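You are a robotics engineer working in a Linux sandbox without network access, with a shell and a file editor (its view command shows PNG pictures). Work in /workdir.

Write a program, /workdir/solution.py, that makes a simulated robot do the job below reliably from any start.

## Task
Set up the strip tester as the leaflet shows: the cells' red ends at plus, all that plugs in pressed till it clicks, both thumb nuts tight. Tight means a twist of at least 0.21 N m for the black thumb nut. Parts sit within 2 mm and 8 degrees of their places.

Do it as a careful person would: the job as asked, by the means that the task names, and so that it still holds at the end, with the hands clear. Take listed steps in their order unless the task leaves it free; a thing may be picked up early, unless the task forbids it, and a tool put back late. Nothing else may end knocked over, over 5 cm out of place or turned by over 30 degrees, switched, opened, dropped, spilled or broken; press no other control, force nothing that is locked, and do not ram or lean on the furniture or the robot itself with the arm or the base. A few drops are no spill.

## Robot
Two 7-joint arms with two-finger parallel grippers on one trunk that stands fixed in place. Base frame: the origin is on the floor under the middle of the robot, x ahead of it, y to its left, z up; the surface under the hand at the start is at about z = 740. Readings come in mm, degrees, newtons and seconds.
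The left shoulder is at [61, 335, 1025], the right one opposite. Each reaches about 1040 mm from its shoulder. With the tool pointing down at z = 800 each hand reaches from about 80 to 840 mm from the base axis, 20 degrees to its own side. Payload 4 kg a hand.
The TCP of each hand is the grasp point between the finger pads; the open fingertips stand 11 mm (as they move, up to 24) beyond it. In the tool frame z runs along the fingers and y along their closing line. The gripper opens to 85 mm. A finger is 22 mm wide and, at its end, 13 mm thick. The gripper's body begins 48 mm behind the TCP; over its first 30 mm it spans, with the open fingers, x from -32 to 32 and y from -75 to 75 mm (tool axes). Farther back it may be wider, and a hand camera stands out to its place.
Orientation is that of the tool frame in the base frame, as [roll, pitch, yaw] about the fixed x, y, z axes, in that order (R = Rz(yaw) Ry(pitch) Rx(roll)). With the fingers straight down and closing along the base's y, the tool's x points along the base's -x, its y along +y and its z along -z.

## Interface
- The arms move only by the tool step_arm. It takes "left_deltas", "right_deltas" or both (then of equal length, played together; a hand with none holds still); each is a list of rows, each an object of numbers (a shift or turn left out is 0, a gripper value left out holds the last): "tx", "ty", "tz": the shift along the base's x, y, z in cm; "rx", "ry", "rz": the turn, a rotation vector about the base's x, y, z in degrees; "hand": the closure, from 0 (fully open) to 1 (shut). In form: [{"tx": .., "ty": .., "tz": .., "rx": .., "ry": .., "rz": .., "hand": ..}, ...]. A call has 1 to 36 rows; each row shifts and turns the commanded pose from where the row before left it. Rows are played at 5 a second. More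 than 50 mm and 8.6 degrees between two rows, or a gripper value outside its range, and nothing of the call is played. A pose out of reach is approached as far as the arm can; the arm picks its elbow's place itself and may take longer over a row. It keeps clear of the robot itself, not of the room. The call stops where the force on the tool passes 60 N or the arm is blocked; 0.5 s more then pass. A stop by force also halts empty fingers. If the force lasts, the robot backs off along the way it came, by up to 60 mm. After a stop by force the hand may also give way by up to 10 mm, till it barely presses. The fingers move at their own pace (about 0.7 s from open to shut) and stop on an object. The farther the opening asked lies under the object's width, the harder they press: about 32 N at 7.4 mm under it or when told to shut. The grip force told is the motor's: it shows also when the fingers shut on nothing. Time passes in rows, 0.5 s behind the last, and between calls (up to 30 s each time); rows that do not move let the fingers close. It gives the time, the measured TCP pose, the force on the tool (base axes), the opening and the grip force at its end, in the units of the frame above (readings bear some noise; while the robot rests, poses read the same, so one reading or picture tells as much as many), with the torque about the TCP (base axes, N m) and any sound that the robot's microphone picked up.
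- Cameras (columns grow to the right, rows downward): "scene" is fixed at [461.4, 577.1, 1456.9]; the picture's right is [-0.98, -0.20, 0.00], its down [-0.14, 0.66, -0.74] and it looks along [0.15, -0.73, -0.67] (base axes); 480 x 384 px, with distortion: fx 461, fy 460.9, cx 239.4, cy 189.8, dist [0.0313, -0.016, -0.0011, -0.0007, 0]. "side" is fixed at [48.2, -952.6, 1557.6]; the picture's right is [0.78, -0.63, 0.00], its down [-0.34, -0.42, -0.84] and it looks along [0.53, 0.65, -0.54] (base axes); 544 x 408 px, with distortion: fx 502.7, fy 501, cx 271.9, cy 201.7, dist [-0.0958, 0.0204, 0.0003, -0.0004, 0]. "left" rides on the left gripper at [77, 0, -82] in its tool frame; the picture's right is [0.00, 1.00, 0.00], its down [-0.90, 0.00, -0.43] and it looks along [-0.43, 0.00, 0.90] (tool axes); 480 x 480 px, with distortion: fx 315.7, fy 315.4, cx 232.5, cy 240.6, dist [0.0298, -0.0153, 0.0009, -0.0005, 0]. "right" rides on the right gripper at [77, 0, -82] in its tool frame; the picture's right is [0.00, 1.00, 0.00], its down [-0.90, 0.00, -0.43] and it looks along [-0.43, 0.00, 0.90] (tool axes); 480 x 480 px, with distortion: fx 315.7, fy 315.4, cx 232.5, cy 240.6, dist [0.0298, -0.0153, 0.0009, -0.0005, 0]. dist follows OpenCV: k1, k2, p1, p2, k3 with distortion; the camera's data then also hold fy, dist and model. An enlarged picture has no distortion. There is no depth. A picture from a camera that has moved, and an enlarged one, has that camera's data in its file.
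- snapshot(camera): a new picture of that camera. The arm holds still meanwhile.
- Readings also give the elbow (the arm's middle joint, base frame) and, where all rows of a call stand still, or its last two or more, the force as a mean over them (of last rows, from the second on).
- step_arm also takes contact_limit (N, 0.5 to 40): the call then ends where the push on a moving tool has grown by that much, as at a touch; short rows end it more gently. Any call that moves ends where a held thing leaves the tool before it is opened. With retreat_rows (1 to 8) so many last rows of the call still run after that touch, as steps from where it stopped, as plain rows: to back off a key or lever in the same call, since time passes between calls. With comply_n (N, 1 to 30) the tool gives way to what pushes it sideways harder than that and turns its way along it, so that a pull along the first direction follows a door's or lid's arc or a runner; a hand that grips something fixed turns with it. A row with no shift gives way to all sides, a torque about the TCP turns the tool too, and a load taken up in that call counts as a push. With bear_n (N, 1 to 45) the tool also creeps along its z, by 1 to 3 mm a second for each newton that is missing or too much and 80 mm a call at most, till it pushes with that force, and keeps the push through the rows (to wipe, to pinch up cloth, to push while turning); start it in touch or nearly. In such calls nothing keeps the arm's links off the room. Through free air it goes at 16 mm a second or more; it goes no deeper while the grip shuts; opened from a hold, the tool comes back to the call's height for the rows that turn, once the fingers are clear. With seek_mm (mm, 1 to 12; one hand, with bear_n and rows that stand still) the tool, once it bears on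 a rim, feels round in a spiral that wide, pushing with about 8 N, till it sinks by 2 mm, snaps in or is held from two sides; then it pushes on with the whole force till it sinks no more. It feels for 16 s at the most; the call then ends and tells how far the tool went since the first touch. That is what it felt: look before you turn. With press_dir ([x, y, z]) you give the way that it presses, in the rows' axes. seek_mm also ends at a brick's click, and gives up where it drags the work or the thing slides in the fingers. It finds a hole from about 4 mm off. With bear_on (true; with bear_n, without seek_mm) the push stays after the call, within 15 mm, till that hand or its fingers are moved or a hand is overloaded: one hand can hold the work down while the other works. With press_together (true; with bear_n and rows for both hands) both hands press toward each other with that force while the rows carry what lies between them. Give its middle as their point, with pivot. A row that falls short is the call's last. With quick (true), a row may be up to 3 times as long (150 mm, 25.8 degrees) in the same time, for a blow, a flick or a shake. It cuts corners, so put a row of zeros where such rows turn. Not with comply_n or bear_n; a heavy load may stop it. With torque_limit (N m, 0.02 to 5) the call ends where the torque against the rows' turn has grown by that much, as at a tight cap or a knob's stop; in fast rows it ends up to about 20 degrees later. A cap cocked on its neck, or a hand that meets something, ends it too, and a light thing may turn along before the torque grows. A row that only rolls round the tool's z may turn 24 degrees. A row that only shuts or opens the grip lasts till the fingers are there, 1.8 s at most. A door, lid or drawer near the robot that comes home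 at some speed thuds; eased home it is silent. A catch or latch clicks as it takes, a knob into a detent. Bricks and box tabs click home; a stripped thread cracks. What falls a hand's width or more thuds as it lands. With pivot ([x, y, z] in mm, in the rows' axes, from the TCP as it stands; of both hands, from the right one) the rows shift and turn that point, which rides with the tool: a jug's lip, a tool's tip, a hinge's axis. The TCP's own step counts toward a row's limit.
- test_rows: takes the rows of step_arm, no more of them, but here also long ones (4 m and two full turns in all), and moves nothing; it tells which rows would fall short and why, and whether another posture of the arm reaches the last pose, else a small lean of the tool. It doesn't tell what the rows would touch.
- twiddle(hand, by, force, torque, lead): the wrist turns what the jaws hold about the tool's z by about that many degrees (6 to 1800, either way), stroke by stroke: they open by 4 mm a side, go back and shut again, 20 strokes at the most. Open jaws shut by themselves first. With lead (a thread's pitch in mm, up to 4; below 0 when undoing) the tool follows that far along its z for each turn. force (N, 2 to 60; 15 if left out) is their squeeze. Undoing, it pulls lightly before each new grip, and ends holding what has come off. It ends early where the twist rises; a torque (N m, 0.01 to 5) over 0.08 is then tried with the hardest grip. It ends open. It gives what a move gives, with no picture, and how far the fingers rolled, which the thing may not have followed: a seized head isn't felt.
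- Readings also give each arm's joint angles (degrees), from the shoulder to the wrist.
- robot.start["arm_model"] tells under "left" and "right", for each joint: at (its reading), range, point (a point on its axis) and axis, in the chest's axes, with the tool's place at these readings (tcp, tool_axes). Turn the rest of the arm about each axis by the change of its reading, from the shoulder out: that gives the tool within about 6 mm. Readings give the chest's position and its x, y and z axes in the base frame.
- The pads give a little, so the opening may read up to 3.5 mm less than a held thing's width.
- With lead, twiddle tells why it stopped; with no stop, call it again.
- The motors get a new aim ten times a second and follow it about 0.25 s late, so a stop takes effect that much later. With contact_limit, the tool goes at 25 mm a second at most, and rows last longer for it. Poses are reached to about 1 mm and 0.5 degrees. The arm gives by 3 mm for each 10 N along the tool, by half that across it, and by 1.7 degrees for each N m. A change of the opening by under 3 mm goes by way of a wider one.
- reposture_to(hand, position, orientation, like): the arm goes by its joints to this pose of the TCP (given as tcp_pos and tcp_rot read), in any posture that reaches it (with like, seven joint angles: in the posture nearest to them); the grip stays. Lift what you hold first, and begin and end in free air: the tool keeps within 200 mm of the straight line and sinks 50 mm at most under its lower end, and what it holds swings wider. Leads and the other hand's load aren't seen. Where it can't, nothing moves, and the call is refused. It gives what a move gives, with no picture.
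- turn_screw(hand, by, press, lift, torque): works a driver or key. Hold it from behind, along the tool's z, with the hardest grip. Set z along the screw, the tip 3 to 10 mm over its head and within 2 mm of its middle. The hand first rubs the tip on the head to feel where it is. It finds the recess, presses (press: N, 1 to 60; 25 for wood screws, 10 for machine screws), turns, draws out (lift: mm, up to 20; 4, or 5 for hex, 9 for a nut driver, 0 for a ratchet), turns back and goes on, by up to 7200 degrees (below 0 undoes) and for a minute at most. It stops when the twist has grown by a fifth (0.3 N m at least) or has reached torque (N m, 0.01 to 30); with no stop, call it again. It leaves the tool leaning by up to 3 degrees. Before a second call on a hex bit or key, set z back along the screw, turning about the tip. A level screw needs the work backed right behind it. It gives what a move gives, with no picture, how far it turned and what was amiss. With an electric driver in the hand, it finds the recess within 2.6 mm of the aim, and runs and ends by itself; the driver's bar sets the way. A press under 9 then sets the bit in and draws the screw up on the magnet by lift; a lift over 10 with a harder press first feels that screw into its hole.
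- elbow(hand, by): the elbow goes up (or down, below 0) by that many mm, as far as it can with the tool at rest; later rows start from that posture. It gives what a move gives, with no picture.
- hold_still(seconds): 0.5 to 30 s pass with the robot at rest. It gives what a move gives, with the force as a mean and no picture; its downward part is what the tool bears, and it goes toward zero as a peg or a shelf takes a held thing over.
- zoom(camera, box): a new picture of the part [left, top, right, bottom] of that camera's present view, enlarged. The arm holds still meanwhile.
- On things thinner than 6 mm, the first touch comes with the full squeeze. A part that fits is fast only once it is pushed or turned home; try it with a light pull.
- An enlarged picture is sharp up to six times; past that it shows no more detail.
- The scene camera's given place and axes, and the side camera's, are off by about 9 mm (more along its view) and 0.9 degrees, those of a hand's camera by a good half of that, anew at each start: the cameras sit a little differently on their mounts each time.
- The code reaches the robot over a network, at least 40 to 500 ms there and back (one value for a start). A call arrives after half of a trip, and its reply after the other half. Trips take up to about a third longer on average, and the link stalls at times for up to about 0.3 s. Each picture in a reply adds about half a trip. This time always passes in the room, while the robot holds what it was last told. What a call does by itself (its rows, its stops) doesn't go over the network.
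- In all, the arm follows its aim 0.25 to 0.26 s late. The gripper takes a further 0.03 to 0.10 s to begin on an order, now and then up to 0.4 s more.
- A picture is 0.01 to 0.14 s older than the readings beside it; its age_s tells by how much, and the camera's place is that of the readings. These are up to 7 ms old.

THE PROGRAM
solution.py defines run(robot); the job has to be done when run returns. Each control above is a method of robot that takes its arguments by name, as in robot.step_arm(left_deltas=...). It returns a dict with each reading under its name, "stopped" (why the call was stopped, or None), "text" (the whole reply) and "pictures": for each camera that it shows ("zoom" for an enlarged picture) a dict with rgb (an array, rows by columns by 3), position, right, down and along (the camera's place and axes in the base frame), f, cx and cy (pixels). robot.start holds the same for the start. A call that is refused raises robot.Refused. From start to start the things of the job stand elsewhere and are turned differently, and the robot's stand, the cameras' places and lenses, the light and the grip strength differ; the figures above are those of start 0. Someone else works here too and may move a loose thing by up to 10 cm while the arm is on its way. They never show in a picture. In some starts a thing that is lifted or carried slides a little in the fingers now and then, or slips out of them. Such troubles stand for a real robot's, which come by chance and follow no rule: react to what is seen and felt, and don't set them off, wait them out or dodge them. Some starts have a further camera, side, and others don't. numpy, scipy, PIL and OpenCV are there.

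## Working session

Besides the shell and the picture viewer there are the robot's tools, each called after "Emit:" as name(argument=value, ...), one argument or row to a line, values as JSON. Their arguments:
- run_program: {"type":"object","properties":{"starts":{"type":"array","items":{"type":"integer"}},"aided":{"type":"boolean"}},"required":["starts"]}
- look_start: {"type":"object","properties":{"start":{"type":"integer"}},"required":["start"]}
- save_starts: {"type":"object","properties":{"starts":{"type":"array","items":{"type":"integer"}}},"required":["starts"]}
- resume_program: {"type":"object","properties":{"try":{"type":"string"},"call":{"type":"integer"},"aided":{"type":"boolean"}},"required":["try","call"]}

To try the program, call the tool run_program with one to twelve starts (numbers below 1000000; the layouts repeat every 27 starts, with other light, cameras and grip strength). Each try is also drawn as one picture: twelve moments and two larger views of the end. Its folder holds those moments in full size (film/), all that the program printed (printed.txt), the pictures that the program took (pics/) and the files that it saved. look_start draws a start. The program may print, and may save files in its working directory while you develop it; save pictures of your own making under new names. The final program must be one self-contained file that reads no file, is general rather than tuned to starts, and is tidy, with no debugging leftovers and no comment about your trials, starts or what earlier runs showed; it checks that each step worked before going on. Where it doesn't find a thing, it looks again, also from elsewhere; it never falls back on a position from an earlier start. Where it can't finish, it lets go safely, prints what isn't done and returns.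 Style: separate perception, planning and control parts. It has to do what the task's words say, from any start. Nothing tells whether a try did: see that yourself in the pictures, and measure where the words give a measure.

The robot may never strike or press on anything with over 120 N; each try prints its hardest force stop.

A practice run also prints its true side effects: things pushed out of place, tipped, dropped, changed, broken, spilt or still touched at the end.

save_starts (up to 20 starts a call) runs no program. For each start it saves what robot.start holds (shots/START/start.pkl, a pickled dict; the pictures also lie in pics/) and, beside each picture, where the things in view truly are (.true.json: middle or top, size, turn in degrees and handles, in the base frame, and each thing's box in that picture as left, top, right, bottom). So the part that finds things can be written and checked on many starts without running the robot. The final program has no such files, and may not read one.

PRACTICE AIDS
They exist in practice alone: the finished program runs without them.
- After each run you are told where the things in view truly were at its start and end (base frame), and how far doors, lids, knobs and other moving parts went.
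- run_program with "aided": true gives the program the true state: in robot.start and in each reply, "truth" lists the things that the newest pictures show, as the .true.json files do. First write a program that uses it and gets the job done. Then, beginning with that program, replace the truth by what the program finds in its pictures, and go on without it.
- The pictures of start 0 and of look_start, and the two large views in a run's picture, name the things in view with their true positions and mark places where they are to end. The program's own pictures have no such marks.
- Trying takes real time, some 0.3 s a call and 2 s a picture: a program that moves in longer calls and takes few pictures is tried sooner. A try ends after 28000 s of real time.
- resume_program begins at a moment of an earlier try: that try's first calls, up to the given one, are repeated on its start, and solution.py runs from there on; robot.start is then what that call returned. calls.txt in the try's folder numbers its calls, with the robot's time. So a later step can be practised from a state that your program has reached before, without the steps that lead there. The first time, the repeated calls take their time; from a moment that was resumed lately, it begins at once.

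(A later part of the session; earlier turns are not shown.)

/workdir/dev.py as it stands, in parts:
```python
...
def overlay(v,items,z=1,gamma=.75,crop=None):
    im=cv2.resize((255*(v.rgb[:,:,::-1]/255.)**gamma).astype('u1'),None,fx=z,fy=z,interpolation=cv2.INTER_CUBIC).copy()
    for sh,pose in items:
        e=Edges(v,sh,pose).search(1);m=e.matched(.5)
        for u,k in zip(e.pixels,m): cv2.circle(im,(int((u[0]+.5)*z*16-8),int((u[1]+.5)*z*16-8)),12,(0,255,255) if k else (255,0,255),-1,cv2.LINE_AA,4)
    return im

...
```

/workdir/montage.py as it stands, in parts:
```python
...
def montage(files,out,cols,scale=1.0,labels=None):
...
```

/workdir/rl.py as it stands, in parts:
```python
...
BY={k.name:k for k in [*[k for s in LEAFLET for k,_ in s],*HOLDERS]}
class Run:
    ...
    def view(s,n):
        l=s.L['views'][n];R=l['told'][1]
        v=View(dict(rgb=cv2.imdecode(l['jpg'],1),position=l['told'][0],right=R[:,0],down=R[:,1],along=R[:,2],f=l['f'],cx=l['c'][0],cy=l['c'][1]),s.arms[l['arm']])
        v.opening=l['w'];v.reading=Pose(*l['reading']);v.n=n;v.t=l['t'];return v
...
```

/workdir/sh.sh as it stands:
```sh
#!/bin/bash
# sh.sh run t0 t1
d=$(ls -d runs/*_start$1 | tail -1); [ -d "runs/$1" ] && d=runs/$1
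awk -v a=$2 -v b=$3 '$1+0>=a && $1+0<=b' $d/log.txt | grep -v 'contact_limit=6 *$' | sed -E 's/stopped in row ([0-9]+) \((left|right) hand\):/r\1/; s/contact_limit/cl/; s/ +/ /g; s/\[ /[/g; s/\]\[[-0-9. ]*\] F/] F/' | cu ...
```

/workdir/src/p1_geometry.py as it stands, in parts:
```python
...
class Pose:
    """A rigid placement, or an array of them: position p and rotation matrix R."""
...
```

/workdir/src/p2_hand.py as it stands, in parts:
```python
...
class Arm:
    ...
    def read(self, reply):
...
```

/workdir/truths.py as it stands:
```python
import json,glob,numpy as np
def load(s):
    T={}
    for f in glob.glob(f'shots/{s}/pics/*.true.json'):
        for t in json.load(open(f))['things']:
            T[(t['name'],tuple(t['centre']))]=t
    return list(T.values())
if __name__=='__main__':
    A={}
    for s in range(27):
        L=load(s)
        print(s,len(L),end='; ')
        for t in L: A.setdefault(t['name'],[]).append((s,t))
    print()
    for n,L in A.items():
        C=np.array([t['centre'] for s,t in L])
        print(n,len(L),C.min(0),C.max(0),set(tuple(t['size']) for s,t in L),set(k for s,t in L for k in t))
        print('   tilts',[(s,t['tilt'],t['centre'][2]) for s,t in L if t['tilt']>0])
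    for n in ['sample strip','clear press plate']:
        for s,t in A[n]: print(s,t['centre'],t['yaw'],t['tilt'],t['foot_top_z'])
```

```bash
cd /workdir && grep "TAKE\|FIT\|SEARCH\|RESCAN\|SET_DOWN\|->\|find" runs/017_start132/log.txt | sed -E 's/ +/ /g; s/\[ /[/g' | cut -c1-170 | awk '$1+0>130' | head -80
```

```text
 130.7 find v22+4 0.6s
 130.7 find v22+4 3.9s
 130.7 rescan -> None
 130.7 RESCAN [415.0 160.2 774.0]
 149.8 find v26+4 0.6s
 149.8 find v26+4 3.9s
 149.8 rescan -> None
 149.8 RESCAN [414.9 360.2 774.0]
 168.9 find v30+4 0.7s <probe block [558.3 409.7 752.5] t180 h42 s0.36>
 168.9 rescan -> None
 168.9 search -> None
 168.9 set_down -> None
 168.9 fit -> False
 168.9 TAKE <move 1.8 L <probe block [332.8 255.4 752.5] t0 h67 s0.77> pick [340.1 252.4 775.5] y157 l[-9 4] w30 to [609.0 28.8 775.0] fit>
 184.1 take -> <probe block [-3.1 1.0 23.4] t170 h-90 s1.00>
 184.1 FIT L <probe block [-3.1 1.0 23.4] t170 h-90 s1.00> [609.0 28.8 775.0]
 193.3 insert -> True
 197.2 fit -> True
 197.2 TAKE <move 1.9 L <probe block [327.7 200.1 752.5] t0 h-5 s0.80> pick [327.1 192.3 775.5] y85 l[1 10] w30 to [609.0 49.8 775.0] fit>
 212.3 take -> <probe block [-4.0 0.1 23.8] t170 h-90 s1.00>
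 212.3 FIT L <probe block [-4.0 0.1 23.8] t170 h-90 s1.00> [609.0 49.8 775.0]
 223.5 insert -> True
 227.4 fit -> True
 227.4 TAKE <move 2.2 L <probe block [326.3 -177.2 752.5] t0 h75 s0.44> pick [330.2 -178.2 774.1] y165 l[0 0] w30 to [609.0 70.8 775.0] fit>
 240.5 take -> <probe block [-4.4 0.4 22.4] t180 h-90 s1.00>
 240.5 FIT L <probe block [-4.4 0.4 22.4] t180 h-90 s1.00> [609.0 70.8 775.0]
 250.9 insert -> True
 254.9 fit -> True
 254.9 TAKE <move 2.4 L <probe block [601.9 244.7 752.5] t0 h111 s0.73> pick [605.6 246.1 774.1] y-159 l[0 0] w30 to [609.0 91.8 775.0] fit>
 267.2 take -> <probe block [-4.4 -0.4 21.6] t180 h-90 s1.00>
 267.2 FIT L <probe block [-4.4 -0.4 21.6] t180 h-90 s1.00> [609.0 91.8 775.0]
 277.1 insert -> True
 281.0 fit -> True
 281.0 TAKE <move 20.9 L <probe block [558.3 409.7 752.5] t180 h42 s0.36> pick [568.3 398.4 770.9] y132 l[-20 22] w30 to [342.2 210.8 749.0] STAGE>
 309.9 take -> <probe block [-5.3 0.4 23.6] t30 h-90 s1.00>
 309.9 SET_DOWN L <probe block [-5.3 0.4 23.6] t30 h-90 s1.00> [342.2 210.8 749.0]
 326.8 set_down -> None
 326.8 TAKE <move 8.3 L <probe block [353.0 217.0 749.0] t90 h120 s1.00> pick [370.1 226.9 767.4] y-150 l[-35 -20] w30 to [609.0 112.8 775.0] fit>
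 343.0 take -> None
 343.0 TAKE <move 8.2 L <probe block [355.7 218.6 749.0] t90 h120 s0.56> pick [372.9 228.5 767.4] y-150 l[-35 -20] w30 to [609.0 112.8 775.0] fit>
 352.6 take -> <probe block [-3.6 -0.5 26.4] t130 h-90 s1.00>
 352.6 FIT L <probe block [-3.6 -0.5 26.4] t130 h-90 s1.00> [609.0 112.8 775.0]
 365.3 insert -> False
 373.1 insert -> False
 374.4 SET_DOWN L <probe block [-2.9 0.0 26.7] t129 h-90 s0.37>
 386.9 set_down -> None
 386.9 fit -> False
 386.9 TAKE <move 1.3 L <probe block [356.0 -15.0 752.5] t0 h90 s1.00> pick [360.0 -15.0 774.1] y-0 l[0 0] w30 to [609.0 112.8 775.0] fit>
 398.5 take -> <probe block [3.9 0.4 21.4] t180 h90 s1.00>
 398.5 FIT L <probe block [3.9 0.4 21.4] t180 h90 s1.00> [609.0 112.8 775.0]
 421.8 insert -> False
 446.8 insert -> False
 448.1 SET_DOWN L <probe block [3.1 -0.0 21.2] t179 h90 s0.32>
 457.1 set_down -> None
 457.1 fit -> False
 466.9 press -> None
 475.4 press -> None
 475.4 TAKE <move 1.1 L <probe block [356.0 -15.0 752.5] t0 h150 s1.00> pick [358.0 -11.5 774.1] y-120 l[0 0] w30 to [609.0 112.8 775.0] fit>
 485.9 take -> <probe block [-3.1 -0.7 22.1] t180 h-90 s1.00>
 485.9 FIT L <probe block [-3.1 -0.7 22.1] t180 h-90 s1.00> [609.0 112.8 775.0]
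 511.8 insert -> False
 530.8 insert -> False
 532.1 SET_DOWN L <probe block [-2.0 0.1 22.1] t178 h-90 s0.64>
 541.6 set_down -> None
 541.6 fit -> False
 550.0 press -> None
 558.4 press -> None
 558.4 TAKE <move 1.1 L <probe block [355.5 -15.0 752.5] t0 h150 s1.00> pick [357.5 -11.5 774.1] y-120 l[0 0] w30 to [609.0 112.8 775.0] fit>
 569.0 take -> <probe block [-4.0 -0.4 20.9] t180 h-90 s1.00>
 569.0 FIT L <probe block [-4.0 -0.4 20.9] t180 h-90 s1.00> [609.0 112.8 775.0]
 595.0 insert -> False
 619.6 insert -> False
 620.9 SET_DOWN L <probe block [-4.2 0.1 20.9] t179 h-90 s0.47>
 630.0 set_down -> None
 630.0 fit -> False
 638.2 press -> None
 646.6 press -> None
 646.6 TAKE <move 1.1 L <probe block [356.0 -14.8 752.5] t0 h150 s1.00> pick [358.0 -11.3 774.1] y-120 l[0 0] w30 to [609.0 112.8 775.0] fit>
 657.2 take -> <probe block [-4.0 -0.4 22.2] t180 h-90 s1.00>
 657.2 FIT L <probe block [-4.0 -0.4 22.2] t180 h-90 s1.00> [609.0 112.8 775.0]
```

```bash
cd /workdir && cat > /tmp/s1.py <<'E'
exec(open('rl.py').read())
r=Run('runs/017_start114')
o=[r.view(n).rgb[:,:,::-1] for n in range(56,60)]
montage(o,'v/a.png',2,1.0,[str(n) for n in range(56,60)])
print(o[0].shape)
E
python3 /tmp/s1.py; ./sh.sh 132 60 131 200 | head -50
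```

```text
(480, 480, 3)
 83.6 . travel L 8 [565.5 373.2 860.3] y105 l[0 0] e [0.7 -0.2 -0.4] 0.2 F [0.0 -0.5 -0.8] T [-1 1 -1] w38.9/0 sw16 -19,40,-23,89,18,55,65 
 83.6 ~ sight probe block v18 s1.00 c1.00 [-0.1 -0.1 -0.0][0.0 0.0 -0.7]
 85.9 . travel L 4 [564.2 374.3 805.6] y105 l[0 0] e [-0.5 1.0 0.8] 0.2 F [0.0 0.2 0.6] T [-2 1 -3] w38.9/0 sw17 -18,45,-22,92,21,47,64 
 87.8 . slide L 6 [564.7 373.9 775.5] y105 l[0 0] e [-0.0 0.6 -0.2] 0.2 F [0.0 0.6 -1.0] T [0 2 2] w38.9/0 sw16 cl=5 
 89.1 . take L 1 [564.4 373.8 775.9] y105 l[0 0] e [-0.3 0.3 0.3] 0.1 F [0.5 -0.3 0.0] T [0 1 -1] w30.1/36 sw16 
 90.6 . slide L 4 [564.7 374.0 804.0] y105 l[0 0] e [0.1 0.4 0.3] 0.1 F [-0.4 -0.3 -0.4] T [-4 3 2] w30.1/36 sw16 
 90.6 take -> <probe block [0.6 -0.1 23.4] t180 h-90 s1.00>
 90.6 FIT L <probe block [0.6 -0.1 23.4] t180 h-90 s1.00> [609.0 7.8 775.0]
 95.8 . travel L 20 [608.9 8.3 825.5] y90 l[0 0] e [-0.1 -0.0 -0.4] 0.1 F [0.2 -0.5 0.0] T [0 2 -2] w30.1/37 sw23 21,58,-24,57,22,69,48 
 95.8 ~ inhand probe block v19 s0.94 n1 [0.2 0.3 0.2][0.2 0.4 0.0]
 95.8 INSERT L probe block [609.4 8.4 811.1]
 98.4 . insert L 7 [609.1 8.2 810.9] y90 l[0 1] e [-0.3 -0.2 2.8] 0.1 F [-2.1 1.0 0.1] T [-4 -19 -2] w30.1/37 sw23 cl=4 STOP:r7 TOUCH HEARD:snap
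 98.4 insert -> True
 100.2 . release L 4 [609.6 8.0 826.6] y90 l[0 0] e [0.5 -0.2 0.7] 0.1 F [-0.1 -0.2 -0.1] T [-5 -2 -2] w48.1/0 sw22 
 102.2 . travel L 5 [609.2 8.4 897.2] y90 l[0 0] e [-0.4 0.5 1.1] 0.4 F [-0.6 0.5 -0.5] T [-1 0 -4] w48.1/0 sw23 21,55,-24,51,20,78,50 
 102.2 ~ sight probe block v20 s1.00 c1.00 [-0.4 -0.0 -0.0][-0.0 0.0 0.1]
 102.2 fit -> True
 102.2 plan 1.7s
 102.2 TAKE <move 1.9 L <probe block [351.8 348.5 752.5] t0 h84 s0.69> pick [359.7 347.7 775.5] y174 l[-10 1] w30 to [609.0 28.8 775.0] fit>
 108.1 . travel L 13 [370.7 346.4 859.6] y174 l[-10 1] e [0.6 -0.3 0.1] 0.4 F [-0.2 0.9 -0.5] T [-2 -1 3] w48.1/0 sw3 -6,24,-4,118,4,48,5 
 108.1 ~ sight probe block v21 s0.91 c1.00 [-0.5 -0.4 -0.0][0.0 -0.0 -0.2]
 110.1 . travel L 4 [359.9 347.6 800.3] y174 l[-10 1] e [0.7 0.3 -0.2] 0.2 F [-0.1 -0.6 0.3] T [-2 2 0] w48.1/0 sw2 -4,31,-3,123,5,36,3 
 111.8 . slide L 5 [358.4 347.2 775.2] y174 l[-10 1] e [-0.8 -0.1 -0.3] 0.2 F [-0.1 -0.3 0.4] T [1 3 0] w48.1/0 sw2 cl=5 
 113.1 . take L 1 [358.5 347.1 775.5] y174 l[-10 1] e [-0.4 -0.2 0.1] 0.1 F [0.5 -0.4 0.5] T [3 1 2] w30.1/36 sw3 
 114.6 . slide L 4 [357.8 347.1 803.3] y174 l[-10 1] e [-0.9 -0.1 -0.1] 0.1 F [0.0 0.2 0.3] T [-1 -6 3] w30.1/37 sw3 
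 114.6 take -> <probe block [-3.1 -0.2 23.9] t170 h-90 s1.00>
 114.6 FIT L <probe block [-3.1 -0.2 23.9] t170 h-90 s1.00> [609.0 28.8 775.0]
 117.9 . travel L 21 [461.3 217.8 857.7] y-146 l[-6 -4] e [-147.7 181.8 19.4] 56.3 F [-1.2 -0.5 0.0] T [11 -5 1] w0.1/30 sw0 14,31,2,103,-8,51,-40 STOP:r11 the held thing left the tool; the commanded 
 117.9 SET_DOWN L <probe block [-3.1 0.0 23.9] t170 h-90 s1.00>
 117.9 SEARCH probe block [461.3 217.8 857.7]
 117.9 RESCAN [461.3 217.8 857.7]
 121.7 . travel L 12 [388.8 176.5 945.3] y160 l[21 12] e [-0.0 1.4 -0.3] 0.3 F [0.4 -0.7 1.3] T [-2 -2 -1] w85.5/0 sw1 44,10,-1,122,33,46,-48 
 125.2 . travel L 11 [388.5 177.5 945.5] y-120 l[20 12] e [0.1 1.2 -0.1] 0.5 F [0.0 0.0 0.0] T [-1 0 -1] w85.5/0 sw1 52,10,9,122,30,45,-124 
 128.4 . travel L 9 [461.1 220.2 962.5] y-80 l[0 0] e [-0.0 1.4 -0.8] 0.2 F [-0.8 -0.2 -0.6] T [-1 0 -3] w85.5/0 sw5 27,20,16,99,-6,62,-109 
 130.7 . travel L 5 [483.5 182.1 958.7] y-100 l[-6 10] e [0.4 0.8 -0.2] 0.2 F [0.2 -0.2 -0.8] T [0 0 -4] w85.5/0 sw5 31,30,12,84,2,76,-101 
 130.7 find v22+4 0.6s
 130.7 find v22+4 3.9s
 130.7 rescan -> None
 130.7 RESCAN [415.0 160.2 774.0]
```

View /workdir/v/a.png

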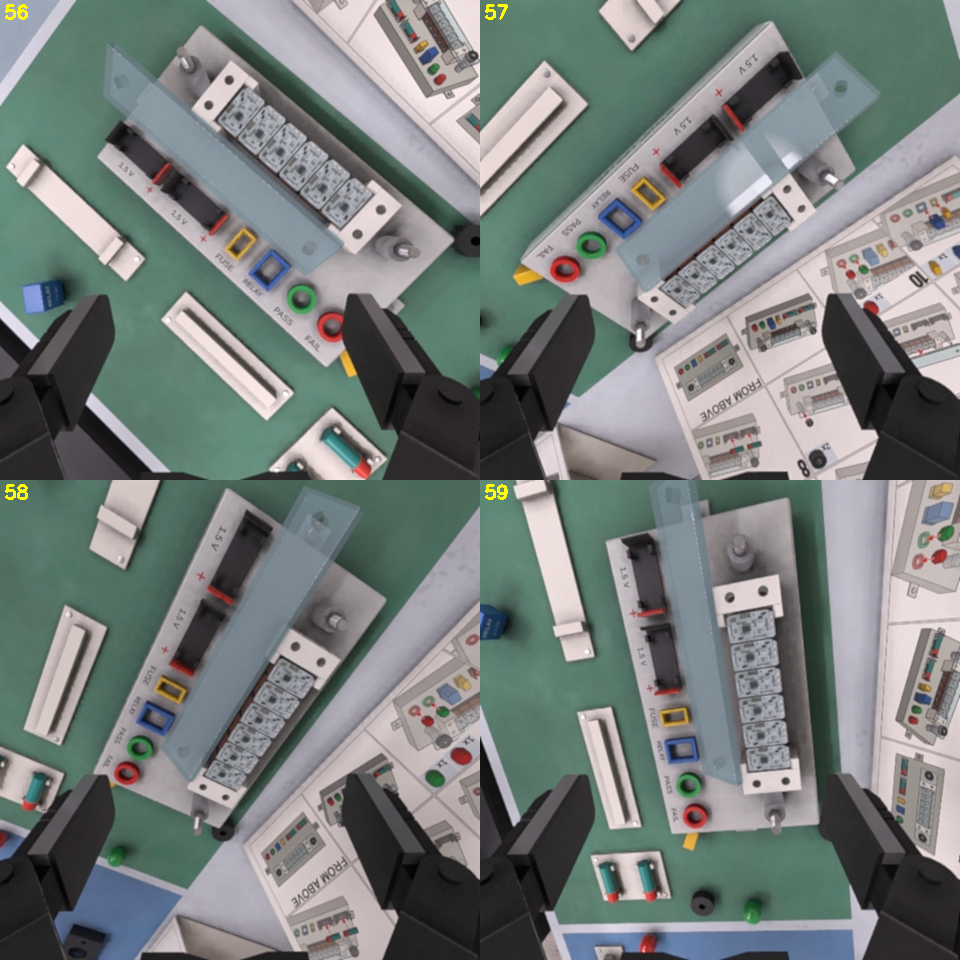

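```bash
cd /workdir && ./sh.sh 126 385 445 210 | head -30; cat > /tmp/s1.py <<'E'
exec(open('rl.py').read())
r=Run('runs/017_start132');q=Run('runs/017_start126')
f=[f for f in r.fits if f['by']=='sight' and f['s']<0.8][:3]
o=[r.view(n).rgb[:,:,::-1] for n in (30,32)]+[overlay(r.view(g['v'][0]),[(BY[g['kind']].shape,Pose(*g['b']))]) for g in f]
g=[f for f in q.fits if f['kind']=='sample strip'][0]
o+=[overlay(q.view(g['v'][0]),[(BY[g['kind']].shape,Pose(*g['b']))])]
print([(g['v'],round(g['s'],2)) for g in f])
montage(o,'v/a.png',3,.8,list('abcdef'))
E
python3 /tmp/s1.py
```

```text
 385.8 . travel L 5 [441.7 55.5 945.0] y80 l[21 -12] e [0.7 -0.7 -0.4] 0.3 F [0.1 -0.8 -0.1] T [4 -1 -2] w85.1/0 sw7 21,16,-21,115,21,28,44 
 389.1 . travel L 11 [473.2 88.1 945.5] y140 l[12 -21] e [0.3 0.5 -0.2] 0.4 F [0.1 0.0 -0.1] T [-2 -1 -4] w85.1/0 sw9 4,20,-22,110,-13,33,26 
 390.8 . travel L 3 [515.0 57.9 958.4] y140 l[0 -12] e [-0.3 0.4 -0.5] 0.3 F [0.3 0.0 0.1] T [0 0 -1] w85.1/0 sw9 15,32,-15,83,-4,61,14 
 390.8 find v53+4 4.9s <sample strip [514.5 15.0 745.1] t11 h-88 s0.73>
 390.8 rescan -> None
 390.8 search -> None
 390.8 take -> None
 390.8 plan 3.4s
 390.8 TAKE <move 86.5 R <sample strip [514.5 15.0 745.1] t11 h-88 s0.73> pick [516.2 -35.3 766.6] y-88 l[0 1] w35 to [402.0 172.0 740.0] STAGE>
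 403.1 . travel L 12 [380.4 470.7 1029.9] y70 l[0 0] e [0.4 0.7 -0.1] 0.4 F [0.1 0.5 0.7] T [4 -2 -1] w85.1/0 sw6 -48,9,-28,101,4,71,129 
 406.8 . travel R 13 [516.5 -34.7 851.0] y-88 l[0 1] e [0.3 1.2 -0.6] 0.4 F [0.2 -0.3 0.1] T [2 1 -1] w40.8/0 sw1 34,42,2,82,-3,56,62 
 406.8 ~ sight sample strip v57 s0.80 c0.91 [-0.1 0.5 -0.0][-0.0 0.0 0.0]
 408.7 . travel R 4 [516.0 -34.4 806.3] y-88 l[0 0] e [-0.0 0.4 -0.4] 0.2 F [-0.3 0.7 -0.4] T [1 2 -4] w40.8/0 sw1 34,46,3,84,-4,50,62 
 410.9 . slide R 8 [515.7 -35.4 774.3] y-88 l[0 0] e [-0.3 -0.6 7.7] 0.2 F [-0.2 0.3 0.3] T [-3 2 -2] w40.8/0 sw1 cl=5 STOP:r8 TOUCH
 412.9 . release R 7 [516.4 -34.0 813.5] y-88 l[0 0] e [0.7 1.4 -0.9] 0.1 F [0.1 0.3 0.6] T [1 0 1] w40.8/0 sw0 
 412.9 SEARCH sample strip [514.5 15.0 745.1]
 412.9 RESCAN [514.5 15.0 745.1]
 415.9 . travel R 9 [473.2 -57.2 945.0] y-120 l[12 21] e [0.6 0.4 -0.7] 0.3 F [0.3 0.1 -0.2] T [0 -2 -3] w84.9/0 sw2 23,19,-2,109,-24,34,52 
 418.6 . travel R 8 [441.4 -26.4 945.1] y-80 l[21 12] e [0.5 0.0 -0.3] 0.1 F [-0.4 0.1 -0.4] T [0 0 1] w84.9/0 sw0 43,17,3,113,8,27,52 
 420.7 . travel R 5 [515.0 16.0 963.0] y-80 l[0 0] e [0.7 0.1 -0.3] 0.4 F [0.1 -0.3 -0.9] T [0 3 -1] w84.9/0 sw0 38,39,1,65,-1,75,64 
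 422.8 . travel R 5 [536.2 -22.8 958.6] y-100 l[-6 10] e [-0.1 -1.2 -0.3] 0.1 F [-0.5 -0.2 0.0] T [-3 -4 -2] w84.9/0 sw0 26,39,1,67,-13,75,58 
 422.8 find v58+4 4.7s <sample strip [514.4 15.1 745.1] t11 h-88 s0.73>
 422.8 rescan -> None
 422.8 search -> None
 422.8 take -> None
 422.8 plan 3.7s
 422.8 TAKE <move 89.3 R <sample strip [514.4 15.1 745.1] t11 h-88 s0.73> pick [515.8 -25.2 766.7] y92 l[0 1] w35 to [402.0 172.0 740.0] STAGE>
 437.6 . travel R 24 [515.0 -26.9 850.7] y92 l[0 1] e [-0.8 -1.1 -1.0] 0.2 F [0.4 -0.8 -0.3] T [3 3 1] w42.0/0 sw31 57,48,43,83,-35,63,-95 
 437.6 ~ sight sample strip v62 s0.77 c0.92 [-0.2 0.5 -0.0][-0.0 0.0 0.0]
 439.6 . travel R 4 [515.1 -25.4 806.9] y92 l[0 1] e [-0.5 -0.7 0.1] 0.0 F [0.1 -0.8 -0.1] T [3 1 2] w42.0/0 sw32 56,52,42,84,-39,59,-93 
[([46], np.float64(0.29)), ([48], np.float64(0.56)), ([49], np.float64(0.58))]
```

View /workdir/v/a.png

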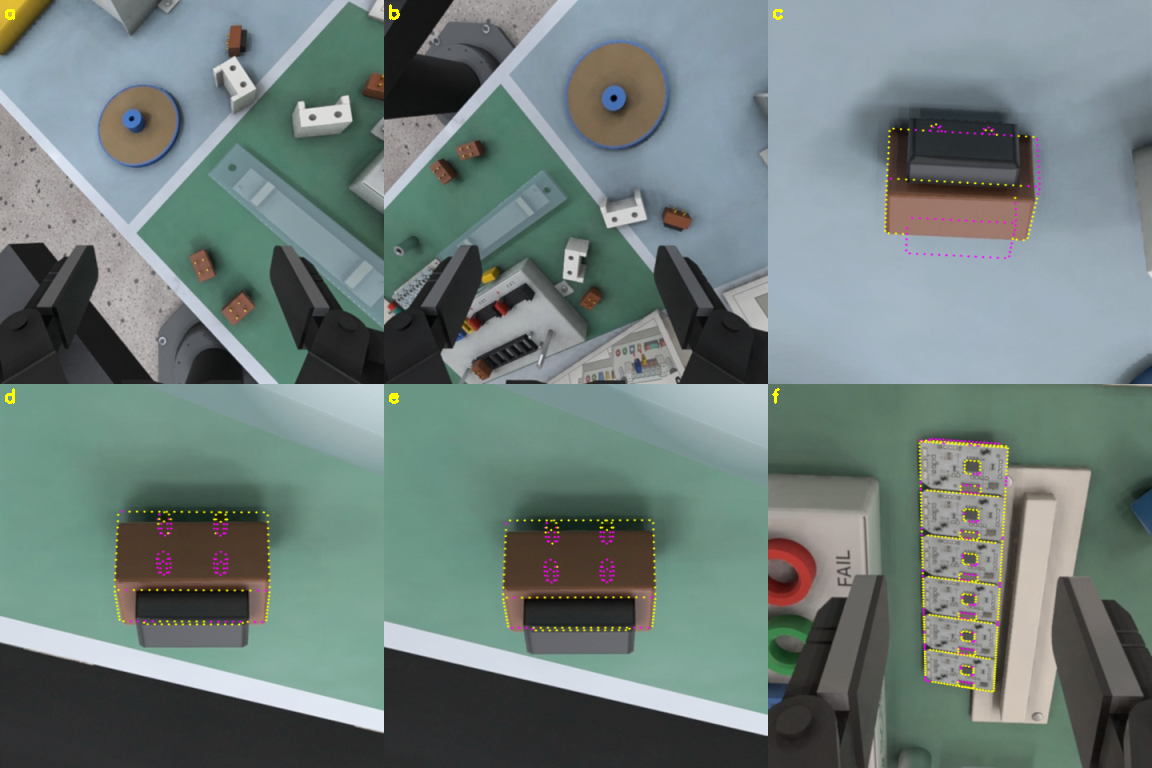

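```bash
cd /workdir && for s in 114 121 126; do echo $s; grep inhand runs/017_start$s/log.txt | sed -E 's/ +/ /g; s/\[ /[/g; s/~ inhand //' | awk '{printf "%s | ", $0} END {print ""}' | sed -E 's/probe |spacer |sample |press |thumb |end //g; s/ n1//g; s/[0-9]+\.[0-9] ([a-z ]+) v[0-9]+/\1/g'; done; grep -c . runs/017_start121/log.txt; grep "STAGE\|SEARCH\|False\|None\|PRESS" runs/017_start121/log.txt | sed -E 's/ +/ /g; s/\[ /[/g' | cut -c1-170
```

```text
114
 block s0.74 [0.6 0.0 0.2][0.0 -0.2 -0.0] |  block s0.80 [0.7 0.1 0.2][0.0 -0.2 0.1] |  block s0.86 [0.1 0.1 -0.1][0.1 -0.2 0.1] |  block s0.62 [1.1 0.0 0.1][0.1 -1.2 -0.1] |  block s0.98 [0.1 0.1 0.0][0.1 -0.1 -0.0] |  block s0.99 [-0.1 0.1 -0.0][0.1 -0.7 0.1] |  block s0.98 [-0.2 0.0 0.0][0.1 0.1 -0.0] |  block s0.97 [-0.1 0.1 -0.1][0.0 -0.8 0.1] |  block s0.98 [0.0 0.1 -0.1][0.0 -0.7 0.0] |  stop s0.95 [-0.0 0.1 0.4][0.1 -1.0 0.0] |  stop s0.97 [-0.3 0.1 0.3][-0.1 0.6 0.2] |  strip s0.89 [-0.2 -0.1 0.6][-0.2 0.2 -0.1] |  sleeve s0.91 [0.8 -0.1 -0.0][-0.0 0.3 0.0] |  sleeve s0.95 [0.6 -0.1 -0.1][0.1 -0.7 -0.0] | 
121
 block s0.98 [0.1 -0.1 -0.1][-0.1 0.2 0.0] |  block s0.99 [0.3 0.3 -0.0][0.3 -0.1 -0.0] |  block s0.89 [0.1 0.2 0.0][0.2 -0.0 0.1] |  block s0.98 [0.3 0.3 0.2][0.2 -0.5 -0.0] |  block s0.99 [-0.1 0.3 -0.1][0.2 -0.9 0.1] |  block s0.96 [0.2 0.4 0.2][0.3 -0.5 0.2] |  block s0.98 [-0.5 -0.1 -0.1][-0.1 0.8 -0.0] |  stop s0.99 [-0.1 0.3 0.3][0.0 0.5 0.1] |  stop s0.95 [0.2 0.3 0.3][0.2 0.0 -0.1] |  strip s0.93 [-0.3 0.2 0.3][0.1 -0.0 0.0] |  sleeve s0.95 [0.3 0.1 -0.1][0.1 0.1 0.0] |  sleeve s0.81 [0.3 -0.0 -0.1][0.0 1.4 0.0] |  plate s0.95 [0.0 -0.3 -0.0][-0.0 -0.1 -0.1] |  nut s0.76 [0.4 -0.1 -0.0][-0.0 -0.7 -0.0] |  nut s0.99 [-0.2 -0.1 -0.0][-0.0 -0.6 -0.0] |  cell s0.83 [0.5 0.0 0.0][-0.0 -0.0 -0.0]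 |  cell s0.90 [0.5 -0.1 0.0][0.0 0.5 -0.1] |  fuse s1.00 [-0.5 -0.0 0.1][0.0 -0.4 -0.0] |  relay s0.80 [0.5 -0.1 0.2][-0.0 0.6 -0.0] |  green lamp s0.77 [0.3 -0.0 -0.0][-0.0 0.1 -0.0] |  red lamp s0.72 [-0.1 -0.0 -0.0][-0.0 0.3 0.0] | 
126
 block s0.93 [0.2 0.1 0.1][0.1 -0.6 0.1] |  block s0.98 [0.4 0.2 -0.0][0.2 0.3 0.0] |  block s0.93 [0.4 0.2 0.2][0.2 -0.1 -0.0] |  block s0.88 [0.3 0.1 0.0][0.2 -0.2 -0.1] |  block s0.95 [0.6 0.1 0.1][0.2 -0.0 -0.0] |  block s1.00 [0.3 0.1 0.2][0.1 0.0 0.0] |  stop s0.92 [-0.1 0.0 0.9][-0.0 0.1 0.2] |  stop s0.98 [-0.1 0.3 0.5][0.1 0.3 0.2] | 
518
 56.4 survey -> None
 216.8 TAKE <move 10.2 L <probe block [811.7 306.8 752.5] t0 h20 s0.65> pick [799.8 302.6 777.3] y-160 l[19 7] w18 to [460.0 77.0 740.0] STAGE>
 244.0 set_down -> None
 597.5 tighten -> None
 748.3 tighten -> None
 926.9 SEARCH red lamp [645.1 -187.4 753.0]
 937.8 rescan -> None
 937.8 search -> None
 937.8 take -> None
```

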